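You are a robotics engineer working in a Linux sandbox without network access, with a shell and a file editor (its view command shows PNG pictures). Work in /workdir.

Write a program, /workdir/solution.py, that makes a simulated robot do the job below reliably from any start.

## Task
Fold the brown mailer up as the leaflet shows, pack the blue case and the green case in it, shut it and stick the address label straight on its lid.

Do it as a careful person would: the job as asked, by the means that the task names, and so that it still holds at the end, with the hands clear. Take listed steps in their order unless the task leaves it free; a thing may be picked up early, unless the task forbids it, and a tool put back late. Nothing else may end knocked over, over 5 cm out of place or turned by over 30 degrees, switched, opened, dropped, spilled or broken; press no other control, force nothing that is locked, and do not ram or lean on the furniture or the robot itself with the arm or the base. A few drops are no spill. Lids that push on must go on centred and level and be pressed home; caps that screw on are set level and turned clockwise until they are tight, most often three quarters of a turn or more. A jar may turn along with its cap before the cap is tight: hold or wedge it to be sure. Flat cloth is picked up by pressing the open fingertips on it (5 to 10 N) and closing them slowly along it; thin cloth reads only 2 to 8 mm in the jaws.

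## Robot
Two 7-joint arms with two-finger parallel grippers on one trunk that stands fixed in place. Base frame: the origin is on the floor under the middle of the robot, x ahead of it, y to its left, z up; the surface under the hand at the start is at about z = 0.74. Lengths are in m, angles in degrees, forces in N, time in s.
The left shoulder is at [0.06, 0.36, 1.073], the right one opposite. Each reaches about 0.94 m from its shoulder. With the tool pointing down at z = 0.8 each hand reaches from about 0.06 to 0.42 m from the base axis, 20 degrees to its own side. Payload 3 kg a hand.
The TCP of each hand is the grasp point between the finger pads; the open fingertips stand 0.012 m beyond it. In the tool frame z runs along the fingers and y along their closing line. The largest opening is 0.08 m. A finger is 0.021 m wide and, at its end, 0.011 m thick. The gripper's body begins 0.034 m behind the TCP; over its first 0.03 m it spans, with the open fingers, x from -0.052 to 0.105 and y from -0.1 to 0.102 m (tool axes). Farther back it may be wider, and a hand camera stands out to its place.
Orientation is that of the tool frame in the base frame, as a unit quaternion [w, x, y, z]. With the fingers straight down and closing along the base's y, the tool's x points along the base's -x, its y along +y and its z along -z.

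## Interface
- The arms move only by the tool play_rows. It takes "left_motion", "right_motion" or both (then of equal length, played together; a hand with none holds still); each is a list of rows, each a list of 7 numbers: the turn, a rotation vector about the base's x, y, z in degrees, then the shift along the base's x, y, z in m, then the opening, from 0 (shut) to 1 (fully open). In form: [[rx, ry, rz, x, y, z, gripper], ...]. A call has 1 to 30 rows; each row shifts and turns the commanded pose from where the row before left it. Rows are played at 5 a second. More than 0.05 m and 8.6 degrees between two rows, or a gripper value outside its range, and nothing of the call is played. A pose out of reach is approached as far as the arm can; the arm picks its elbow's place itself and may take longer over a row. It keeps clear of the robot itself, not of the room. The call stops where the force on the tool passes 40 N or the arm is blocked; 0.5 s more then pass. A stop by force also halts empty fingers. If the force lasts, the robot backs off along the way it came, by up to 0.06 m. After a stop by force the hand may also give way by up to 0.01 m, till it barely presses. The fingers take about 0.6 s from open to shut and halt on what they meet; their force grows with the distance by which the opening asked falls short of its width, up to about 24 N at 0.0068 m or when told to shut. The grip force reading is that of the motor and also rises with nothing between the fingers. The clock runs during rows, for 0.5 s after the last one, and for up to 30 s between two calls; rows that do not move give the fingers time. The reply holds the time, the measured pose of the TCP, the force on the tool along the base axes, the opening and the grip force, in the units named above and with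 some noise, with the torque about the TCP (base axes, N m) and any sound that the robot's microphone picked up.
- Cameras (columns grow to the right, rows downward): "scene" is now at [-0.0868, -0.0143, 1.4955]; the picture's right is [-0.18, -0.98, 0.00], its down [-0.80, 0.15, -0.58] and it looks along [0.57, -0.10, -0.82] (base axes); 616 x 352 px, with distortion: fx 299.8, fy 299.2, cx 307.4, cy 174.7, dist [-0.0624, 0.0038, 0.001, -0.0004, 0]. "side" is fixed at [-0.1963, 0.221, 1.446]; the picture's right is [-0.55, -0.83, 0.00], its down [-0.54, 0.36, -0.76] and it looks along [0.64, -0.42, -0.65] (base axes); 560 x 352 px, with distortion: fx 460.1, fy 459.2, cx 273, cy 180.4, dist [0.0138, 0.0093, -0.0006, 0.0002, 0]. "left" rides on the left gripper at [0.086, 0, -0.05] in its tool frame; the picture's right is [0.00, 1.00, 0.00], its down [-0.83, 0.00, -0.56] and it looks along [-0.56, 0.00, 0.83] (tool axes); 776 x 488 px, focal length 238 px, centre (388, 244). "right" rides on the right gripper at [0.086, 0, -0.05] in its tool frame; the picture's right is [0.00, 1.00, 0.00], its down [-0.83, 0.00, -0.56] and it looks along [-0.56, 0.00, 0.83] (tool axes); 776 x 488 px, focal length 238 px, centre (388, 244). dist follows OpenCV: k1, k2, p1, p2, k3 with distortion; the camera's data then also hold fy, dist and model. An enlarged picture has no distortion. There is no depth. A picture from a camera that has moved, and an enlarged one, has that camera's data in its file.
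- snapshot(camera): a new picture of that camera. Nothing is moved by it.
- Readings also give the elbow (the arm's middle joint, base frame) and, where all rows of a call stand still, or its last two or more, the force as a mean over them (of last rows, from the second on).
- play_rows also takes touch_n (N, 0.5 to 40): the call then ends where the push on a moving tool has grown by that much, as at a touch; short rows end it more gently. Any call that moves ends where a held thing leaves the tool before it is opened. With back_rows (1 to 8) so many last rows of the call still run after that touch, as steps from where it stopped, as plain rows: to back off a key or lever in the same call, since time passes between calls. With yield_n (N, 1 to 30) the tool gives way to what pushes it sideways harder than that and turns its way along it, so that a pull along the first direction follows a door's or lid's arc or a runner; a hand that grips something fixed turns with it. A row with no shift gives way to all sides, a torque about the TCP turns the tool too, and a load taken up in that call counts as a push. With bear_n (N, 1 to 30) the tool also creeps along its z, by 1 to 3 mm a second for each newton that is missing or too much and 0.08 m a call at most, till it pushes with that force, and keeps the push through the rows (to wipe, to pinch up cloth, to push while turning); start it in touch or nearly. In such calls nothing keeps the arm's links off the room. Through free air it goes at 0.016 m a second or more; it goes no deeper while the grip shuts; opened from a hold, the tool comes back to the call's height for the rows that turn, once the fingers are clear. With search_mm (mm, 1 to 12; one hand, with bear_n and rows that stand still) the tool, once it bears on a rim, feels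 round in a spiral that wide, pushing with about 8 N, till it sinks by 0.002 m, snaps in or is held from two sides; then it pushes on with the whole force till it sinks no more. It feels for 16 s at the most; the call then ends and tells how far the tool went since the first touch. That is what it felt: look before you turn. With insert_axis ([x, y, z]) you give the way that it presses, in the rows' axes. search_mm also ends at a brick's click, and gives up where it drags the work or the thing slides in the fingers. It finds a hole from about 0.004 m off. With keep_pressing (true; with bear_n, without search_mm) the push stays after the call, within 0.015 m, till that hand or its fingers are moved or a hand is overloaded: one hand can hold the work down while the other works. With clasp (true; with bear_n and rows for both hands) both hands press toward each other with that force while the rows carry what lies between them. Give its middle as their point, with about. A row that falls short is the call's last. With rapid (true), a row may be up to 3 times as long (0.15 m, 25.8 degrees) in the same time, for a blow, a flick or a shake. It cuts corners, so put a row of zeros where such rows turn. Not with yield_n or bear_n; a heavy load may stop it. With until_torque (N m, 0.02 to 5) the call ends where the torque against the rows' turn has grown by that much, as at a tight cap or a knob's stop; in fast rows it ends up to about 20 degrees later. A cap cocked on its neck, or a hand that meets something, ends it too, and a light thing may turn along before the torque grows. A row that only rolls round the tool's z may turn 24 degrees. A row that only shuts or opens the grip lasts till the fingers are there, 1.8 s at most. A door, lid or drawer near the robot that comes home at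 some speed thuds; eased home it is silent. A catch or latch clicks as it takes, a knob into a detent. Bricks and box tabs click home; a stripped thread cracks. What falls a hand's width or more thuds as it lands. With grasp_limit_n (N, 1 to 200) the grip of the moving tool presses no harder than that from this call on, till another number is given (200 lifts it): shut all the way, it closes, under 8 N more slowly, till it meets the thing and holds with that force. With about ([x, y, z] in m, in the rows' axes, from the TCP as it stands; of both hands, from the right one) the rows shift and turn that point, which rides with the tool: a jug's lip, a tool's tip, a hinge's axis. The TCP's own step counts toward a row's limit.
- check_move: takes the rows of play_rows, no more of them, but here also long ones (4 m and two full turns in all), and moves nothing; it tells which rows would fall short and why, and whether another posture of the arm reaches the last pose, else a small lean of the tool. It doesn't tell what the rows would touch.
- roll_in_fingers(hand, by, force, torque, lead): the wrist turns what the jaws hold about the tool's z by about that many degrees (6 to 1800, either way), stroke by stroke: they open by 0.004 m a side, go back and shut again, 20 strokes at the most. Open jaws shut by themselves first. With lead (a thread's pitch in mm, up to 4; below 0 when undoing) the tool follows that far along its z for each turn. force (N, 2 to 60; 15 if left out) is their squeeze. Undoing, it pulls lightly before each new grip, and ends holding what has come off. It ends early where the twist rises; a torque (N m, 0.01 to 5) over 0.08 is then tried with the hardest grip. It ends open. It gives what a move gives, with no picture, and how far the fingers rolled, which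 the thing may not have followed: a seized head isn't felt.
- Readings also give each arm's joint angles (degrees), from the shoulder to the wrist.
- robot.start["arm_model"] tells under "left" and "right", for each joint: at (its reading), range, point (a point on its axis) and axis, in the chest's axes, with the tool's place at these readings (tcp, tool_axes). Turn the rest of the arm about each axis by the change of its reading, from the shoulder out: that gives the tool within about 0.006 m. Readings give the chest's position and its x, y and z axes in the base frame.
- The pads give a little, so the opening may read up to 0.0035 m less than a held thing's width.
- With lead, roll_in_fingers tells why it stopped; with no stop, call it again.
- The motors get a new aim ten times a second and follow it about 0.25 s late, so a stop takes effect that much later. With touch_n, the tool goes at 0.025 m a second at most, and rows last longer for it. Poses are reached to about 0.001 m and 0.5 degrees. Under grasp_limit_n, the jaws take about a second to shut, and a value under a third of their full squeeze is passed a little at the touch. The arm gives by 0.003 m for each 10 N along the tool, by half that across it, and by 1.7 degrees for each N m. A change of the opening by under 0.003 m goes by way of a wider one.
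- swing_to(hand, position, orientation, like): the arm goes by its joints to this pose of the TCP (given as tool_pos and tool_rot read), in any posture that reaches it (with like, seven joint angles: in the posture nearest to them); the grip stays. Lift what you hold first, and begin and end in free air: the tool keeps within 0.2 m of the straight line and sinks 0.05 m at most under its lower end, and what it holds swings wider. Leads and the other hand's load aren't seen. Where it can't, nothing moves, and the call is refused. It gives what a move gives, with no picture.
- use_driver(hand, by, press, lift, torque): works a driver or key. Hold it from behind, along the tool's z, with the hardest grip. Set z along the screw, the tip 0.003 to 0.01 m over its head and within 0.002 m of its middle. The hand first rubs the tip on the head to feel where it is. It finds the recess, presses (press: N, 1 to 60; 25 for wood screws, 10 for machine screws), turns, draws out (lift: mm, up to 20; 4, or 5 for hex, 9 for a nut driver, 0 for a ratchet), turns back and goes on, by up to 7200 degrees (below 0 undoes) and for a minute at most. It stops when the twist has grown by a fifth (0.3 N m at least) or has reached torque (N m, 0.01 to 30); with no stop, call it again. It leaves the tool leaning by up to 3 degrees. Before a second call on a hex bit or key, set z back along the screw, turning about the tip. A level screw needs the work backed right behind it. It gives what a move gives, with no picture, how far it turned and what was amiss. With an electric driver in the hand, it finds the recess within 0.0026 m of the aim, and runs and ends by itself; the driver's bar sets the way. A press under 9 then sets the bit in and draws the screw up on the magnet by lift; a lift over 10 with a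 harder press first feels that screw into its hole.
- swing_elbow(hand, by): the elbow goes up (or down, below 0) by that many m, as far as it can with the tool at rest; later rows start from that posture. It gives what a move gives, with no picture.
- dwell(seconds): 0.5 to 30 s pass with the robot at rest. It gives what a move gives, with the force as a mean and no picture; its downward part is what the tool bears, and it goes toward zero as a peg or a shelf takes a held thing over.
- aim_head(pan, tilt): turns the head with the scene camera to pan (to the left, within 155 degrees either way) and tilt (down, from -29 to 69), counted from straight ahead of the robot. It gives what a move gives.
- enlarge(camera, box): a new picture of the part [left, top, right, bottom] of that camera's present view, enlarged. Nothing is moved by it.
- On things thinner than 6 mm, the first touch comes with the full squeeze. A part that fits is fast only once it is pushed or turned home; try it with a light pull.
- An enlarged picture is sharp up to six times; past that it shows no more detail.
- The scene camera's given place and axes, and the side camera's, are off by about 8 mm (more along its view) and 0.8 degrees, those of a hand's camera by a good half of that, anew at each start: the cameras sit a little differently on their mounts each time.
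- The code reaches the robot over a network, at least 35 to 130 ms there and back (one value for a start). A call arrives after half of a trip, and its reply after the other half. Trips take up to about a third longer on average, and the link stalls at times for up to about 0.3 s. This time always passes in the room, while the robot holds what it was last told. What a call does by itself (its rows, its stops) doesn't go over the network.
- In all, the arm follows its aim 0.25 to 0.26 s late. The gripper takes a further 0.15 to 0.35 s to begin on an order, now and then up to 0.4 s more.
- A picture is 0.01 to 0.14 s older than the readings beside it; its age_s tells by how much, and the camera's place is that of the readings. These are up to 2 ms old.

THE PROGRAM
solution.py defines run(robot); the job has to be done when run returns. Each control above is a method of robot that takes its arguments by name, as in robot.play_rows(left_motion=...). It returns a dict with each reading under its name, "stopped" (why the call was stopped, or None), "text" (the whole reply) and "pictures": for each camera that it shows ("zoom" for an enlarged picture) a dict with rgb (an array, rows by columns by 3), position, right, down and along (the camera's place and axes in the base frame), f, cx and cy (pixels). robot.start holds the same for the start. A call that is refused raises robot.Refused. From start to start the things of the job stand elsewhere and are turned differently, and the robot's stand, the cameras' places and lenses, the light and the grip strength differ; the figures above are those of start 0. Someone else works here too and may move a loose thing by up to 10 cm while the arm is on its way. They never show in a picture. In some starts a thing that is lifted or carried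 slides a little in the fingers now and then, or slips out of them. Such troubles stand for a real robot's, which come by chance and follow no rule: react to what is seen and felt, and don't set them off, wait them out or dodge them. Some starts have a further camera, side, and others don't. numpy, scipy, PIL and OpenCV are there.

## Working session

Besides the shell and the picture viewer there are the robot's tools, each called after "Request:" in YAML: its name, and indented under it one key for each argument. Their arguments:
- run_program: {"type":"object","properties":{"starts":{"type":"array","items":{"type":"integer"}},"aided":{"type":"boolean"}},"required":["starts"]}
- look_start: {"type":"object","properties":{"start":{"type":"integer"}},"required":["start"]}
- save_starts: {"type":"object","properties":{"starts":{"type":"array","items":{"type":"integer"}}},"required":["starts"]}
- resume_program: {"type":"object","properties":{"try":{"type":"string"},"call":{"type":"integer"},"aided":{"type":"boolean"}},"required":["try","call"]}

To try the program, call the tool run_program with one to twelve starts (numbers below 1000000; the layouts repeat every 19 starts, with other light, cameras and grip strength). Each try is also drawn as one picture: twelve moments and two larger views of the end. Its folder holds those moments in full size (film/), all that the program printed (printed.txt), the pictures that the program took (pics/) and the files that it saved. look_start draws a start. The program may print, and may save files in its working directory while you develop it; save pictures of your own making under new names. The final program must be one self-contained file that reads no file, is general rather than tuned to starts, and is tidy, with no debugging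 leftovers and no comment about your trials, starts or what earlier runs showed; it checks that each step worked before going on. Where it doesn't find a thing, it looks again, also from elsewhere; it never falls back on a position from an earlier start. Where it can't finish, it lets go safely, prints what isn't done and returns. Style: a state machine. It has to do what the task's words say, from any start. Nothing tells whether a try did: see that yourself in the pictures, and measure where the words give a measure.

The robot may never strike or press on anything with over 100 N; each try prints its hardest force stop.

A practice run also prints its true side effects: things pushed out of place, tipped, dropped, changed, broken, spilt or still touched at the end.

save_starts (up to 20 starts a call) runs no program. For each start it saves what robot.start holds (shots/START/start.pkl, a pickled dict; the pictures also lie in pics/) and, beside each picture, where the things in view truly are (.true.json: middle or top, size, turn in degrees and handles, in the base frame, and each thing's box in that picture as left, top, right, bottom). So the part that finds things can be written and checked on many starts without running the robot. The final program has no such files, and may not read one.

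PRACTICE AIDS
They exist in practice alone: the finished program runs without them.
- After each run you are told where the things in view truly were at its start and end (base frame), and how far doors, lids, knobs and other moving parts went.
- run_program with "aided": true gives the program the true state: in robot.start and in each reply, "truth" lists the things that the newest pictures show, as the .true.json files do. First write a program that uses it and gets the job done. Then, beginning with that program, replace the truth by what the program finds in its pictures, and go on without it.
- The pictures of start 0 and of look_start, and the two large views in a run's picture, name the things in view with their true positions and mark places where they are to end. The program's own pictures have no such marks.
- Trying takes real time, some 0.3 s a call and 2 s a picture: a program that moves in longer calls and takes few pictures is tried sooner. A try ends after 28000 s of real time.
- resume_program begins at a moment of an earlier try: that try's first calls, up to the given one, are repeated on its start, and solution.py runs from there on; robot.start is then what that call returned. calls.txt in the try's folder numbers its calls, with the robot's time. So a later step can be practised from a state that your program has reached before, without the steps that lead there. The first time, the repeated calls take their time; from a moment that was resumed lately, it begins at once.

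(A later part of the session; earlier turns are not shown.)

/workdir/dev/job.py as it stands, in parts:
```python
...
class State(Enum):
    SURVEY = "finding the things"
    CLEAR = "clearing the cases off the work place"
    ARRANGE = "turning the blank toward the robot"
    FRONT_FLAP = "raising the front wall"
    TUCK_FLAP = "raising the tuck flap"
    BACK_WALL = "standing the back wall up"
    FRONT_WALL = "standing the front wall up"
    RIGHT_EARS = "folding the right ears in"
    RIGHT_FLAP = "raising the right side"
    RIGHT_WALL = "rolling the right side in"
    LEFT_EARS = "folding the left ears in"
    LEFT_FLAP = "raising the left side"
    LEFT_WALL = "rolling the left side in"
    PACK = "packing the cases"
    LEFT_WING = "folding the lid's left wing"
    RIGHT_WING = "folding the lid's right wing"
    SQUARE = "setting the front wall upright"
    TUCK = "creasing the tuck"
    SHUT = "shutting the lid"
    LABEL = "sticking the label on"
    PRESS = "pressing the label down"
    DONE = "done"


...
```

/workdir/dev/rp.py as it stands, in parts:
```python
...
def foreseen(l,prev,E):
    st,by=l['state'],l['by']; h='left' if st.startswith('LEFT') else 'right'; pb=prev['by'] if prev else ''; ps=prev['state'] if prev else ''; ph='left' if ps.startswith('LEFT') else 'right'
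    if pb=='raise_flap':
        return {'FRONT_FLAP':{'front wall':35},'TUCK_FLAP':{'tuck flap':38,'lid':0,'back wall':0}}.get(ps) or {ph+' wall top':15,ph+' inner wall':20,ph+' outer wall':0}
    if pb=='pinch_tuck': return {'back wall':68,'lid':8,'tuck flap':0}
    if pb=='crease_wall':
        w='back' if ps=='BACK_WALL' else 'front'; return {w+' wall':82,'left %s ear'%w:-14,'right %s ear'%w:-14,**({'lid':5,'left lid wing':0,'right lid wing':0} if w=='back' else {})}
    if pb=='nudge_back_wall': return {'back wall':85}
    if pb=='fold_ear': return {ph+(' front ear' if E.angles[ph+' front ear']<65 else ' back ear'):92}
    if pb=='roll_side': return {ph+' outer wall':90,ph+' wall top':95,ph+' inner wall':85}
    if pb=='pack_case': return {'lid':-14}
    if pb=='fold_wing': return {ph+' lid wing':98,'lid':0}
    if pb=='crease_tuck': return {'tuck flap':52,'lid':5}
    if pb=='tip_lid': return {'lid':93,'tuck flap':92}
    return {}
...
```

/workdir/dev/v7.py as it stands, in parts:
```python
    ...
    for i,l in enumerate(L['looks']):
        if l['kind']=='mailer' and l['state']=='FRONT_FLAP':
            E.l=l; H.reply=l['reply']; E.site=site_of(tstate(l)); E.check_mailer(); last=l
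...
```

```bash
cd /workdir/dev; cat mock.py t.py t4.py
```

```text
"""Offline mock: blank with plastic creases + two floating compliant hands, robot-like API."""
import numpy as np, mujoco, cv2, ast
from scipy.spatial.transform import Rotation as Rot
A=np.array
def arc(cx,cy,r,a0,a1,n=4): return [(cx+r*np.cos(a),cy+r*np.sin(a)) for a in np.radians(np.linspace(a0,a1,n))]
def rect(x0,x1,y0,y1): return [(x0,y0),(x1,y0),(x1,y1),(x0,y1)]
MU=[.85]
P={}  # name: parent, pivot, axis, polys, crease length
P['base']=(None,None,None,[rect(-74.5,74.5,-45.6,45.6)]+[[(s*x,y) for x,y in q] for s in(1,-1) for q in(rect(74.5,83.2,11,45.6),rect(74.5,83.2,-45.6,-11),rect(79.5,83.2,-11,11))],0)
P['fw']=('base',(0,-45.6),(-1,0),[rect(-80,-11,-103.5,-45.6),rect(11,80,-103.5,-45.6),rect(-11,11,-93,-45.6)],160)
P['bw']=('base',(0,45.6),(1,0),[rect(-80,80,45.6,103.6)],160)
P['lid']=('bw',(0,103.6),(1,0),[rect(-72,72,103.6,191.2)],144)
P['tuck']=('lid',(0,191.2),(1,0),[[(-67.5,191.2),(67.5,191.2)]+arc(47.5,222,20,0,90)+arc(-47.5,222,20,90,180)],135)
for s,n in((1,'r'),(-1,'l')):
    m=lambda q:[(s*x,y) for x,y in q]
    ear=[(80,49),(121,49),(121,86),(97,101.5),(80,101.5)]
    P[n+'fe']=('fw',(s*80,-75),(0,-s),[m([(x,-y) for x,y in ear])],52)
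    P[n+'be']=('bw',(s*80,75),(0,-s),[m(ear)],52)
    P[n+'ow']=('base',(s*83.2,0),(0,-s),[m(rect(83.2,141.3,-46.5,46.5))],91)
    P[n+'wt']=(n+'ow',(s*141.3,0),(0,-s),[m(rect(141.3,148,-42.5,42.5))],85)
    P[n+'iw']=(n+'wt',(s*148,0),(0,-s),[m([(148,-42.3),(204.5,-39.5),(204.5,39.5),(148,42.3)]),m(rect(204.5,207.5,-9,9))],85)
    P[n+'w']=('lid',(s*72,145),(0,-s),[m([(72,106),(88,111),(103,121),(114,132),(121,143),(121,167),(72,184)])],78)
FULL={'fw':'front wall','bw':'back wall','lid':'lid','tuck':'tuck flap'}
for n,w in(('r','right'),('l','left')): FULL.update({n+'fe':w+' front ear',n+'be':w+' back ear',n+'ow':w+' outer wall',n+'wt':w+' wall top',n+'iw':w+' inner wall',n+'w':w+' lid wing'})
SETX=[0,14,21,31,40,58,88,113,132,141,147,180,400]; SETY=[0,0,4,10,15.5,27,44.5,59,72,78,83,104,320]
MX=[0,6,12,21,40,88,147,400]; MY=[0,.042,.065,.095,.135,.185,.23,.26]
def vs(v): return ' '.join('%.6f'%x for x in np.ravel(v))
def build(c,yaw,edge,cases):
    meshes=[]
    def mesh(v): meshes.append('<mesh name="m%d" vertex="%s"/>'%(len(meshes),vs(A(v)/1000))); return 'm%d'%(len(meshes)-1)
    def panel(n):
        par,piv,ax,polys,L=P[n]
        s='<body name="%s" %s>'%(n,'pos="%f %f 0.7415" euler="0 0 %f"'%(c[0],c[1],yaw) if par is None else '')
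        s+='<joint type="free" damping="0.00002"/>' if par is None else '<joint name="%s" pos="%s" axis="%s" armature="0.00001" damping="%f" range="-170 178"/>'%(n,vs(A([*piv,0])/1000),vs([*ax,0]),L*1e-5)
        for i,q in enumerate(polys): s+='<geom name="%s.%d" type="mesh" mesh="%s" density="150" friction="0.45" rgba=".8 .6 .38 1"/>'%(n,i,mesh([(x,y,z) for x,y in q for z in(-1.5,1.5)]))
        if n=='base': s+='<site name="rslot" pos=".0765 0 0" size=".001"/><site name="lslot" pos="-.0765 0 0" size=".001"/>'
        if n[1:]=='iw': s+='<site name="%s" pos="%f 0 0" size=".001"/>'%(n,.206 if n[0]=='r' else -.206)
        return s+''.join(panel(k) for k in P if P[k][0]==n)+'</body>'
    def hand(h,y):
        g=lambda n,v,col,mu=MU[0]:'<body gravcomp="1"><geom name="%s.%s" type="mesh" mesh="%s" mass=".001" priority="1" friction="%f .004" condim="4" rgba="%s 1" contype="%d" conaffinity="%d"/></body>'%(h,n,mesh(v),mu,col,2 if h=='left' else 4,5 if h=='left' else 3)
        box=lambda x,y,z:[(a,b,c_) for a in x for b in y for c_ in z]
        s='<body name="%s" pos="0.45 %f 1.02" quat="0 0 1 0" gravcomp="1"><joint type="free"/><inertial pos="0 0 0" mass="3" diaginertia=".03 .03 .03"/>'%(h,y)
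        s+=g('body',[(a*t,b*w,z) for t,w,z in((14,98,-34),(20,102,-40),(23,102,-60),(27,100,-85),(27,80,-110)) for a in(1,-1) for b in(1,-1)],'.9 .9 .9',.6)
        s+=g('block',box((-52,-20),(-13,13),(-46,-83)),'.6 .6 .9',.6)
        Rc=Rot.from_euler('y',-34,degrees=True).as_matrix()
        s+=g('cam',A(box((-12.5,12.5),(-12.5,12.5),(-12.5,12.5)))@Rc.T+[95,0,-67],'.9 .3 .3',.6)
        s+=g('stick',[(x,b,z+d) for x,z in((30,-97),(85,-72)) for b in(-6,6) for d in(-5,5)],'.5 .3 .3',.6)
        s+=g('link7',[(x,y_,z) for x,y_ in arc(0,0,45,0,330,12) for z in(-110,-260)],'.8 .8 .8',.6)
        for k in(1,-1):
            s+='<body name="%s%d" gravcomp="1"><joint name="%s%d" type="slide" axis="0 %d 0" range="0 .04" damping="60" armature=".5"/><inertial pos="0 0 0" mass=".05" diaginertia="1e-5 1e-5 1e-5"/>'%(h,k,h,k,k)
            s+=g('fin%d'%k,[(a*t,k*y_,z) for t,ys,z in((8.75,(1.2,11),12),(10.5,(1.5,25),-23),(10.5,(1.5,26),-36)) for a in(1,-1) for y_ in ys],'.35 .35 .35')
            s+=g('pad%d'%k,box((-8.5,8.5),(0,8*k),(-6,11.2)),'.15 .15 .15')+'</body>'
        return s+'</body>'
    body=panel('base')+hand('left',.25)+hand('right',-.3)
    for i,(x,y,z,a) in enumerate(cases): body+='<body name="case%d" pos="%f %f %f" euler="0 0 %f"><freejoint/><geom name="case%d." type="box" size=".049 .026 .008" mass=".05" friction=".45" rgba="%s 1"/></body>'%(i,x,y,z,a,i,('.2 .3 .9','.2 .8 .4')[i])
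    ex=''.join('<exclude body1="%s1" body2="%s-1"/>'%(h,h) for h in('left','right'))+'<exclude body1="row" body2="riw"/><exclude body1="low" body2="liw"/>'*0
    eq=''.join('<joint joint1="%s1" joint2="%s-1" solref=".004 1" solimp=".999 .9999 .001"/>'%(h,h) for h in('left','right'))
    eq+=''.join('<connect site1="%siw" site2="%sslot" active="false" solref=".01 1"/>'%(n,n) for n in 'rl')
    return mujoco.MjModel.from_xml_string('''<mujoco><option timestep="0.002" integrator="implicitfast" cone="elliptic" impratio="100"/>
<default><geom solref=".005 1" solimp=".98 .995 .001"/></default><asset>%s</asset><worldbody>
<geom name="table." type="box" size=".4 .9 .02" pos="%f 0 .72" priority="1" friction=".3" rgba=".55 .62 .66 1"/>%s</worldbody><contact>%s</contact><equality>%s</equality></mujoco>'''%(''.join(meshes),edge+.4,body,ex,eq))
class Mock:
    class Refused(Exception): pass
    def __init__(s,c=(.5,0),yaw=-90,edge=.35,cases=(),law='plateau',seed=0,sets=None,gain=1,dahl=1.,now=None):
        s.m=m=build(c,yaw,edge,cases); s.d=d=mujoco.MjData(m); s.rng=np.random.default_rng(seed); s.law=law; s.nc=len(cases)
        s.J=[n for n in P if n!='base']; s.jid=A([m.joint(n).id for n in s.J]); s.qa=m.jnt_qposadr[s.jid]; s.L=A([P[n][4] for n in s.J])/160*gain
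        s.peak=np.zeros(len(s.J))+14.; s.rest=np.zeros(len(s.J)); s.latch={'r':False,'l':False}
        for n,v in (sets or {}).items():
            i=s.J.index(n); s.rest[i]=v; s.peak[i]=max(14,np.interp(abs(v),SETY[1:],SETX[1:])); d.qpos[s.qa[i]]=np.radians(v)
        for n,v in (now or {}).items(): d.qpos[s.qa[s.J.index(n)]]=np.radians(v)
        s.dahl=np.sign(s.rest)*dahl; s.th=np.degrees(d.qpos[s.qa])
        s.H={}
        for h in('left','right'):
            b=m.body(h); da=m.jnt_dofadr[b.jntadr[0]]; m.dof_damping[da:da+3]=170; m.dof_damping[da+3:da+6]=2
            f=[m.joint(h+k).id for k in('1','-1')]; d.qpos[m.jnt_qposadr[f]]=.04
            s.H[h]=dict(b=b.id,da=da,qa=m.jnt_qposadr[b.jntadr[0]],fq=m.jnt_qposadr[f],fd=m.jnt_dofadr[f],g=1.,lim=24.,keep=False,F=np.zeros(3),T=np.zeros(3),gf=0,off=np.zeros(3))
        for h,H in s.H.items(): H['p'],H['R']=s.pose(h); H['ap'],H['aR']=s.pose(h)
        s.frames=[]; s.film=0; s.touch={}; s.sounds=[]; s.hi=np.zeros(len(s.J)); s.view=dict(); s.maxF=0
        s.step(.3); s.start=s.reply(None); s.start['arm_model']=ast.literal_eval(open('/workdir/runs/002_start4/printed.txt').read().split('\n')[1]); s.start['pictures']={}
    def pose(s,h): b=s.H[h]['b']; return s.d.xpos[b].copy(),s.d.xmat[b].reshape(3,3).copy()
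    def creases(s):
        th=np.degrees(s.d.qpos[s.qa]); s.hi=np.maximum(s.hi,th)
        s.peak=np.maximum(s.peak,abs(th)); e=s.peak-np.interp(s.peak,SETX,SETY)
        s.rest=np.clip(s.rest,th-e,th+e)
        band=.5+.1*abs(s.rest); s.dahl=np.clip(s.dahl-(th-s.th)/2.5,-1,1); s.th=th
        k=np.interp(s.peak,MX,MY)/(e+2*band)
        s.m.jnt_stiffness[s.jid]=k*s.L*57.3; s.m.qpos_spring[s.qa]=np.radians(s.rest+band*(s.dahl-np.sign(s.rest)))
        for i,n in enumerate('rl'):
            if not s.latch[n] and th[s.J.index(n+'iw')]>50 and np.linalg.norm(s.d.site_xpos[s.m.site(n+'iw').id]-s.d.site_xpos[s.m.site(n+'slot').id])<.003: s.latch[n]=True; s.sounds.append('a click'); s.d.eq_active[2+i]=1
    def step(s,T,fn=None):
        m,d=s.m,s.d; n=max(1,int(round(T/.008))); e=np.zeros(3); q=np.zeros(4); q2=np.zeros(4)
        for i in range(n):
            if fn: fn((i+1)/n)
            for h,H in s.H.items():
                p,R=s.pose(h); H['ap']+=(H['p']-H['ap'])*.06; mujoco.mju_mat2Quat(q,(H['R']@H['aR'].T).ravel()); mujoco.mju_quat2Vel(e,q,1)
                mujoco.mju_axisAngle2Quat(q2,e/(np.linalg.norm(e)+1e-12),np.linalg.norm(e)*.06); M=np.zeros(9); mujoco.mju_quat2Mat(M,q2); H['aR']=M.reshape(3,3)@H['aR']
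                mujoco.mju_mat2Quat(q,(H['aR']@R.T).ravel()); mujoco.mju_quat2Vel(e,q,1)
                F=2600*(H['ap']+H['off']-p); Tq=34*e; d.xfrc_applied[H['b']]=[*F,*Tq]; v=d.qvel[H['da']:H['da']+6]
                H['F']=H['F']*.8+.2*(170*v[:3]-F); H['T']=H['T']*.8+.2*(2*R@v[3:]-Tq)
                w=d.qpos[H['fq']].sum(); H['gf']=np.clip((H['g']*.08-w)*3500,-H['lim'],24); d.qfrc_applied[H['fd']]=H['gf']; m.dof_damping[H['fd']]=300
            s.creases()
            mujoco.mj_step(m,d,4)
            if i%5==0:
                f=np.zeros(6)
                for j in range(d.ncon):
                    a,b=sorted([m.geom(int(g)).name for g in d.contact[j].geom],key=lambda x:not x.startswith(('left','right')))
                    if a.startswith(('left','right')):
                        mujoco.mj_contactForce(m,d,j,f); k=a[0].upper()+a.split('.')[1][:3]+'-'+(b if b.startswith(('left','right')) else b.split('.')[0]); s.touch[k]=max(s.touch.get(k,0),f[0])
            if s.film and d.time>=s.nextf: s.nextf+=s.film; s.shot()
    def ang(s): return dict(zip(s.J,np.degrees(s.d.qpos[s.qa])))
    def truth(s):
        b=s.m.body('base').id; R=s.d.xmat[b].reshape(3,3)
        T=[dict(name='brown mailer',centre=s.d.xpos[b].tolist(),yaw=np.degrees(np.arctan2(R[1,0],R[0,0])),tilt=np.degrees(np.arccos(min(1,R[2,2]))),exact=True)]
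        for i in range(s.nc):
            b=s.m.body('case%d'%i).id; R=s.d.xmat[b].reshape(3,3); T.append(dict(name='case',centre=s.d.xpos[b].tolist(),yaw=np.degrees(np.arctan2(R[1,0],R[0,0]))))
        return T+[dict(name='brown mailer '+FULL[n],now=a) for n,a in s.ang().items()]
    def reply(s,stopped):
        r=dict(clock=round(s.d.time,1),stopped=stopped,text='\n'.join('sound: '+x for x in s.sounds),truth=s.truth(),pictures={}); s.sounds=[]
        r['chest position']=[0,0,1.0723]; r['chest axes']=np.eye(3).tolist()
        for h,H in s.H.items():
            p,R=s.pose(h); q=Rot.from_matrix(R).as_quat()
            r.update({h+'_tool_pos':p-H['off'],h+'_tool_rot':[q[3],*q[:3]],h+'_force':H['F'].copy(),h+'_ft_torque':H['T'].copy(),h+'_gripper_width':s.d.qpos[H['fq']].sum(),h+'_gripper_force':abs(H['gf']),h+'_joint angles':H.get('q',[-30,0,0,120,0,50,0])})
        return r
    def reset(s,h): H=s.H[h]; H['p'],H['R']=s.pose(h); H['p']=H['p']-H['off']; H['keep']=False
    def play_rows(s,left_motion=None,right_motion=None,touch_n=None,bear_n=None,keep_pressing=False,grasp_limit_n=None,rapid=False,insert_axis=None):
        rows={h:A(v,float) for h,v in(('left',left_motion),('right',right_motion)) if v is not None}; N=len(next(iter(rows.values()))); assert N<=30; stop=None
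        for h,v in rows.items():
            assert (np.linalg.norm(v[:,:3],axis=1)<=8.6).all() and (np.linalg.norm(v[:,3:6],axis=1)<=.05).all() and (v[:,6]>=0).all() and (v[:,6]<=1).all()
            if s.H[h]['keep']: s.reset(h)
            if grasp_limit_n: s.H[h]['lim']=min(24,grasp_limit_n)
        F0={h:s.H[h]['F'].copy() for h in rows}
        for i in range(N):
            T=max(.2,max(np.linalg.norm(v[i,3:6]) for v in rows.values())/.025) if touch_n else .2
            for h,v in rows.items():
                if not v[i,:6].any() and abs(v[i,6]-s.H[h]['g'])>.04: T=max(T,.9)
            n=int(round(T/.04))
            for k in range(n):
                for h,v in rows.items():
                    H=s.H[h]; H['p']=H['p']+v[i,3:6]/n; H['R']=Rot.from_rotvec(v[i,:3]/n,degrees=True).as_matrix()@H['R']; H['g']=v[i,6]
                    if bear_n: z=H['R'][:,2] if insert_axis is None else A(insert_axis); H['p']=H['p']+z*(.016 if -H['F']@z<.4 and not v[i,:6].any() else np.clip((bear_n+H['F']@z)*.001,-.02,.02))*.04
                    if touch_n and np.linalg.norm(H['F']-F0[h])>touch_n: stop='touch'
                for H in s.H.values():
                    s.maxF=max(s.maxF,np.linalg.norm(H['F']))
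                    if np.linalg.norm(H['F'])>40: stop='force'
                if stop: break
                s.step(.04)
            if stop: break
        if stop:
            for h in s.H:
                if stop=='force' or not s.H[h]['keep']: s.reset(h)
        s.step(.5); r=s.reply(stop)
        if bear_n:
            for h in rows:
                if keep_pressing: s.H[h]['keep']=True
        return r
    def dwell(s,seconds): s.step(seconds); return s.reply(None)
    def swing_to(s,hand,position,orientation,like=None):
        H=s.H[hand]; H['q']=like; s.d.qpos[H['qa']:H['qa']+7]=[*position,*orientation]; mujoco.mj_forward(s.m,s.d); H['p'],H['R']=s.pose(hand); H['ap'],H['aR']=s.pose(hand); H['keep']=False; s.step(.1); return s.reply(None)
    def snapshot(s,camera): return dict(truth=s.truth(),pictures={},text='',stopped=None)
    enlarge=lambda s,camera,box:s.snapshot(camera)
    def log(s,t=''):
        a=s.ang(); T=s.truth()[0]
        print('%-10s t=%.0f'%(t,s.d.time),' '.join('%s=%.0f%s'%(n,a[n],'(%.0f)'%h if h>a[n]+6 else '') for n,h in zip(s.J,s.hi) if abs(a[n])>1.5 or h>8),'| at %.1f %.1f z%.1f yaw%.1f tilt%.0f'%(*(A(T['centre'])*1000-[500,0,741.5]),T['yaw']+90,T['tilt']),'latch' *sum(s.latch.values()),'|',' '.join('%s:%.0f'%kv for kv in s.touch.items() if kv[1]>.15))
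        s.touch={}; s.hi=np.degrees(s.d.qpos[s.qa])
    def roll(s,dt,**view): s.film=dt; s.nextf=s.d.time; s.view=view
    def shot(s,**kw):
        v=dict(az=-25,el=25,at=(.52,0,.81),size=.42,W=300,Hh=230); v.update(s.view); v.update(kw); W,Hh=v['W'],v['Hh']
        az,el=np.radians([v['az'],v['el']]); f=A([np.cos(el)*np.cos(az),-np.cos(el)*np.sin(az),-np.sin(el)]); r=np.cross(f,[0,0,1]); r/=np.linalg.norm(r); dn=np.cross(f,r); D=1.5
        u,w=np.meshgrid((np.arange(W)-W/2)/W*v['size']/D,(np.arange(Hh)-Hh/2)/W*v['size']/D); V=(f+u[...,None]*r+w[...,None]*dn).reshape(-1,3); V/=np.linalg.norm(V,axis=1)[:,None]
        g=np.zeros(len(V),np.int32); dist=np.zeros(len(V)); nr=np.zeros(len(V)*3)
        mujoco.mj_multiRay(s.m,s.d,A(v['at'])-D*f,V.ravel(),None,1,-1,g,dist,nr,len(V),5)
        sh=.45+.55*abs(nr.reshape(-1,3)@A([-.5,.3,.81])); im=(s.m.geom_rgba[g,2::-1]*sh[:,None]*255*(g>=0)[:,None]).reshape(Hh,W,3); bid=s.m.geom_bodyid[g].reshape(Hh,W)
        im[1:][bid[1:]!=bid[:-1]]*=.4; im[:,1:][bid[:,1:]!=bid[:,:-1]]*=.4; im=im.astype('u1').copy(); cv2.putText(im,'%.1f'%s.d.time,(2,12),0,.45,(0,255,255),1); s.frames.append(im)
    def save(s,cols=5,path='/tmp/m.png'):
        F=s.frames+[s.frames[0]*0]*(-len(s.frames)%cols); cv2.imwrite(path,np.vstack([np.hstack(F[i:i+cols]) for i in range(0,len(F),cols)]))
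if __name__=='__main__':
    import time
    t=time.time(); r=Mock(sets=dict(fw=80,bw=80,rfe=90,rbe=90,riw=20)); r.step(1); print(time.time()-t); r.log(); t=time.time(); r.shot(size=.8); r.shot(az=60); print(time.time()-t); r.save(2)
"""harness: exec library + mock"""
import sys,io,contextlib,re; sys.path.insert(0,'/workdir/dev')
from mock import Mock,FULL
for f in('core.py','kin.py','shape.py','fold.py'): exec(compile(open('/workdir/dev/'+f).read(),f,'exec'))
np.set_printoptions(precision=1,suppress=True,linewidth=200)
class MockEyes:
    def __init__(s,r,err): s.r=r; s.err=err; s.check_mailer()
    def check_mailer(s):
        t=s.r.truth()[0]; S=Site(vec(*t['centre'][:2],.74),t['yaw']); s.site=Site(S.point((*s.err[:2],0)),S.yaw+s.err[2]); s.angles={FULL[k]:v for k,v in s.r.ang().items()}
    def slopes(s): return s.angles['back wall'],s.angles['back wall']+s.angles['lid']
    def case(s,i): t=s.r.truth()[1+i]; return Site(vec(*t['centre'][:2],.74),t['yaw'])
def simple_swing(self,hand,pose,*later): self.swing_to(hand,pose,np.zeros(7))
Hands.swing=simple_swing; REC=[]
_play=Hands.play; VERB=[0]
def play(self,paths,*a,**k):
    f=sys._getframe(1)
    while f.f_code.co_name in('move','move_both','bear','play','carry'): f=f.f_back
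    for h,p in paths.items(): REC.extend((h,f.f_code.co_name,x,None) for x in p)
    out=_play(self,paths,*a,**k)
    if VERB[0] and f.f_code.co_name not in('travel','fly_over','hold','land','let_go'): self.robot.log('%s:%d w%.1f'%(f.f_code.co_name[:9],f.f_lineno,self.width(next(iter(paths)))))
    return out
Hands.play=play
def setup(err=(0,0,0),**kw):
    r=Mock(c=(.5,0),yaw=-90,edge=.2,**kw); H=Hands(r); E=MockEyes(r,err); G.r=r; G.E=E; return r,Worker(H,E,'left'),Worker(H,E,'right')
class G: pass
def par(f,jobs):
    import multiprocessing as mp
    global _w
    def _w(j):
        o=io.StringIO()
        with contextlib.redirect_stdout(o):
            try: f(*j)
            except Trouble as e: print('TROUBLE',e); G.r.log('x')
        return '%s\n%s'%(j,o.getvalue())
    with mp.Pool(2) as p:
        for s in p.imap(_w,jobs): print(s,end='',flush=True)
def boxed(err=(0,0,0),packed=False,cases=(),now={},**sets):
    S=dict(fw=76,bw=76,lid=12,tuck=-8,rfe=88,lfe=88,rbe=88,lbe=88,row=47,low=47,rwt=47,lwt=47,riw=58,liw=58); S.update(sets)
    r,L,R=setup(err,sets=S,now={**dict(fw=89,bw=89,row=89.5,low=89.5,rwt=90,lwt=90,riw=90.5,liw=90.5),**now},cases=[(.504,0,.7512,-90),(.504,0,.7674,-90)] if packed else cases)
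    log=r.log
    def short(t):
        o=io.StringIO()
        with contextlib.redirect_stdout(o): log(t)
        print(re.sub(r' ([lr]([fb]e|ow|wt|iw))=\S+|latch','',o.getvalue()),end='')
    r.log=short; return r,L,R
from t import *
import mock
def tip(r):
    m,d=r.m,r.d; b=m.body('tuck').id; B=m.body('base').id
    p=d.xpos[b]+d.xmat[b].reshape(3,3)@[0,.242,0]; return (d.xmat[B].reshape(3,3).T@(p-d.xpos[B])*1000)[1:]+[0,1.5]
def make(err=(0,0,0),mu=.85,gain=1,tuck=52,lid=-5,**k):
    mock.MU[0]=mu
    S=dict(fw=76,bw=76,lid=lid,tuck=tuck,rfe=88,lfe=88,rbe=88,lbe=88,row=47,low=47,rwt=47,lwt=47,riw=58,liw=58,rw=97,lw=97)
    r,L,R=setup(err,sets=S,now=dict(fw=89,bw=89,row=89.5,low=89.5,rwt=90,lwt=90,riw=90.5,liw=90.5),cases=[(.504,0,.7512,-90),(.504,0,.7674,-90)],gain=gain)
    r.peak[r.J.index('tuck')]=110; r.peak[r.J.index('lid')]=40
    def log(t):
        a=r.ang(); T=r.truth()[0]
        print('%-14s fw%.0f bw%.0f slope%.0f tuck%.0f tip%s box %.0f %.0f yaw%.0f tilt%.0f'%(t,a['fw'],a['bw'],a['bw']+a['lid'],a['tuck'],tip(r).round(),T['centre'][0]*1000-500,T['centre'][1]*1000,T['yaw']+90,T['tilt']),' '.join('%s:%.0f'%kv for kv in r.touch.items() if kv[1]>.5)); r.touch={}
    r.log=log; return r,L,R
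def go(err,mu,gain=1):
    r,L,R=make(err,mu,gain); L.hold('corner'); r.log('held'); VERB[0]=1
    back=R.tip_lid(); L.let_go(); R.tuck_in(back); r.log('end')
if __name__=='__main__': par(go,eval(sys.argv[1]))
```

```bash
cd /workdir/dev; mkdir -p old65 && cp core.py kin.py shape.py sight.py eyes.py fold.py job.py dbg.py consts.py stub.py t.py old65/; grep -h "would meet" ../data/06*/log.txt | cut -c1-420 | head -5; grep -h "REFUSED" ../data/06*/log.txt | cut -c1-300 | head -5; grep -h -o "The call was stopped[^.]*\|stopped[^.]*" ../data/06*/log.txt | sed 's/[0-9]\+/N/g' | sort | uniq -c | sort -rn | head; ./sec.sh 065 4 SHUT 1 200 | tail -22
```

```text
196 t252 rise:451<fly_over:455 L p[-97  51 171] F[0 0 1] w76.3 left hand out of reach, approached as far as the arm can: row 4 (row 4: the arm would meet the other arm; short by 0.037 m and 0.0 degrees)
152 t179 rise:451<fly_over:455 L p[-94  47 190] F[0 0 0] w76.0 left hand out of reach, approached as far as the arm can: row 4 (row 4: the arm would meet the other arm; short by 0.018 m and 0.0 degrees)
161 t193 rise:451<fly_over:455 L p[-99  49 172] F[ 1  1 -1] w76.2 left hand out of reach, approached as far as the arm can: row 4 (row 4: the arm would meet the other arm; short by 0.037 m and 0.0 degrees)
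92 t101 swing:227<fly_over:456 L p[-30 140 253] F[0 0 0] w0.0 left hand out of reach, approached as far as the arm can: row 2 (row 2: the arm would meet the other arm; short by 0.01 m and 0.0 degrees)
244 t288 draw_off:482<recover:1031 L p[-28 206 148] F[ 0  0 -1] w67.8 left hand out of reach, approached as far as the arm can: row 3 (row 3: the arm would meet the other arm; short by 0.008 m and 0.0 degrees)
818 swing_to ['swing:226', 'lay_label:906'] REFUSED it found no way there; nothing moved
954 swing_to ['swing:226', 'fly_over:456'] REFUSED it found no way there; nothing moved
955 swing_to ['swing:226', 'fly_over:456'] REFUSED it found no way there; nothing moved
956 swing_to ['swing:226', 'fly_over:456'] REFUSED it found no way there; nothing moved
957 swing_to ['swing:226', 'fly_over:456'] REFUSED it found no way there; nothing moved
     29 stopped in row N (right hand): the force on the tool passed its limit at N N (the readings are from after the stop); the commanded pose is now the measured one
     25 stopped in row N (right hand): the held thing left the tool; the commanded pose is now the measured one
     16 stopped: out of reach
     12 stopped: stopped in row N (right hand): the force on the tool passed its limit at N N (the readings are from after the stop); the commanded pose is now the measured one
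     12 stopped: stopped in row N (left hand): the arm was blocked (hand on something outside); the commanded pose is now the measured one
     12 stopped in row N (left hand): the held thing left the tool; the commanded pose is now the measured one
     12 stopped in row N (left hand): the arm was blocked (hand on something outside); the commanded pose is now the measured one
      6 stopped: stopped in row N (left hand): the force on the tool passed its limit at N N (the readings are from after the stop); the commanded pose is now the measured one
      6 stopped in row N (left hand): the force on the tool passed its limit at N N (the readings are from after the stop); the commanded pose is now the measured one
      3 stopped: stopped in row N (left hand): the held thing left the tool; the commanded pose is now the measured one
```

```bash
cd /workdir/dev; for r in 064 065; do for d in ../data/${r}_start*; do echo -n "$(basename $d): "; grep -E "^(TUCK_FLAP|FRONT_FLAP|RIGHT_FLAP|LEFT_FLAP)" $d/printed.txt | sed -E 's/ t[0-9]+ #[0-9]+ @[-0-9]+ [-0-9]+ [-0-9]+//; s/FRONT_FLAP/F/; s/TUCK_FLAP/T/; s/RIGHT_FLAP/R/; s/LEFT_FLAP/L/' | tr '\n' '|' | cut -c1-200; echo; done; done; cat st1.py | head -30
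```

```text
064_start11: 
064_start13: 
064_start16: 
064_start2: 
064_start4: 
064_start6: 
064_start8: 
064_start9: 
065_start0: 
065_start11: 
065_start14: 
065_start16: 
065_start2: 
065_start4: 
065_start5: 
065_start6: 
065_start8: 
065_start9: 
import re,glob,sys
for f in sorted(glob.glob('../runs/%s_start*/log.txt'%sys.argv[2])):
    T=open(f).read().split('===== ')
    for s in T:
        if re.match(sys.argv[1],s):
            L=s.split('\n'); rows=[l for l in L if re.match(r'\d+ t\d+ (bear:\d+<)?raise_flap',l)]
            g=lambda l:re.search(r'([LR]) p\[(.*?)\] F\[(.*?)\]',l).groups()
            k=[i for i,l in enumerate(rows) if 'bear' in l]
            if not k: continue
            look=[l for l in L if l.startswith('   look')][-1]
            h=g(rows[0])[0]; side='FRONT' not in L[0] and 'TUCK' not in L[0]; j=0 if side else 1
            print(f[8:19].rstrip('/l'),L[0][:7],h,'|'.join('%s %s F%s,%s'%(g(rows[i])[1].split()[j],g(rows[i])[1].split()[2],g(rows[i])[2].split()[j],g(rows[i])[2].split()[2]) for i in range(k[-1],len(rows)-1+(len(rows)-k[-1]<3))),*re.findall(h.lower()+r'(?:ow|wt|iw)=-?\d+' if side else r'(?:fw|tuck)=-?\d+',look))
```

```bash
cd /workdir/dev; ls ../data/065_start4 | head; ls ../runs | tail -3; cat sum.sh; cat sec.sh; python st1.py "TUCK_FLAP" 065 | cut -c1-170 | head -30
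```

```text
calls.txt
film
film.png
log.txt
looks.pkl
pics
printed.txt
solution.py
065_start6
065_start8
065_start9
#!/bin/bash
r=$1; shift; for k in "$@"; do echo "== $k"; grep -E "PRINT|PEEK|walls" /workdir/runs/${r}_start$k/log.txt | grep -v -E "^PRINT (SURVEY|Not done|CLEAR)" | sed 's/^PRINT //; s/; the commanded pose.*//; s/(the readings are from after the stop)//; s/^Trouble [^:]*:/  !/; s/hand was stopped: stopped in//; s/the force on the tool passed its limit at//' | cut -c1-${W:-150}; done
#!/bin/bash
# sec.sh run start STATE nth : one section of a log
awk -v s="===== $3 " -v n="${4:-1}" 'index($0,"=====")==1{on=0; if(index($0,s)==1){c++; if(c==n||n==0) on=1}} on' /workdir/runs/$1_start$2/log.txt | grep -v -E "STALE|^PRINT [A-Z_]+ t" | sed 's/<[a-z_]*:[0-9]*//; s/ stale:.*//; s/; the commanded pose.*//; s/(the readings are from after the stop)//' | cut -c1-${5:-200}
065_start0 TUCK_FL L 212 14 F5,3|209 36 F6,0|166 60 F0,1 fw=38 tuck=8
065_start11 TUCK_FL R 213 14 F5,2|210 35 F7,0|167 59 F1,0 fw=36 tuck=7
065_start11 TUCK_FL R 211 14 F5,2|208 36 F5,0|165 60 F3,1 fw=36 tuck=40
065_start14 TUCK_FL L 212 14 F4,4|208 37 F5,0|166 59 F0,-1 fw=38 tuck=6
065_start16 TUCK_FL R 217 16 F4,4|211 35 F6,1|166 59 F0,0 fw=36 tuck=10
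065_start16 TUCK_FL R 213 15 F6,3|206 37 F7,0|165 61 F3,1 fw=36 tuck=40
065_start2 TUCK_FL R 213 14 F5,3|210 36 F6,0|168 59 F0,0 fw=36 tuck=10
065_start2 TUCK_FL R 211 14 F7,2|207 38 F7,0|165 59 F3,1 fw=36 tuck=41
065_start5 TUCK_FL L 212 15 F5,1|209 36 F7,1|168 57 F0,0 fw=38 tuck=7
065_start5 TUCK_FL L 212 14 F6,2|207 38 F7,1|165 60 F2,1 fw=38 tuck=41
065_start6 TUCK_FL R 215 15 F1,2|210 35 F6,0|169 59 F2,2 fw=35 tuck=37
065_start8 TUCK_FL R 214 14 F6,3|210 36 F6,-1|167 59 F0,0 fw=37 tuck=8
065_start8 TUCK_FL R 212 14 F8,3|207 37 F6,0|165 60 F3,2 fw=37 tuck=40
065_start9 TUCK_FL L 213 14 F6,3|211 38 F5,0|166 60 F0,0 fw=39 tuck=10
065_start9 TUCK_FL L 213 15 F7,2|207 38 F6,1|166 59 F4,0 fw=39 tuck=40
```

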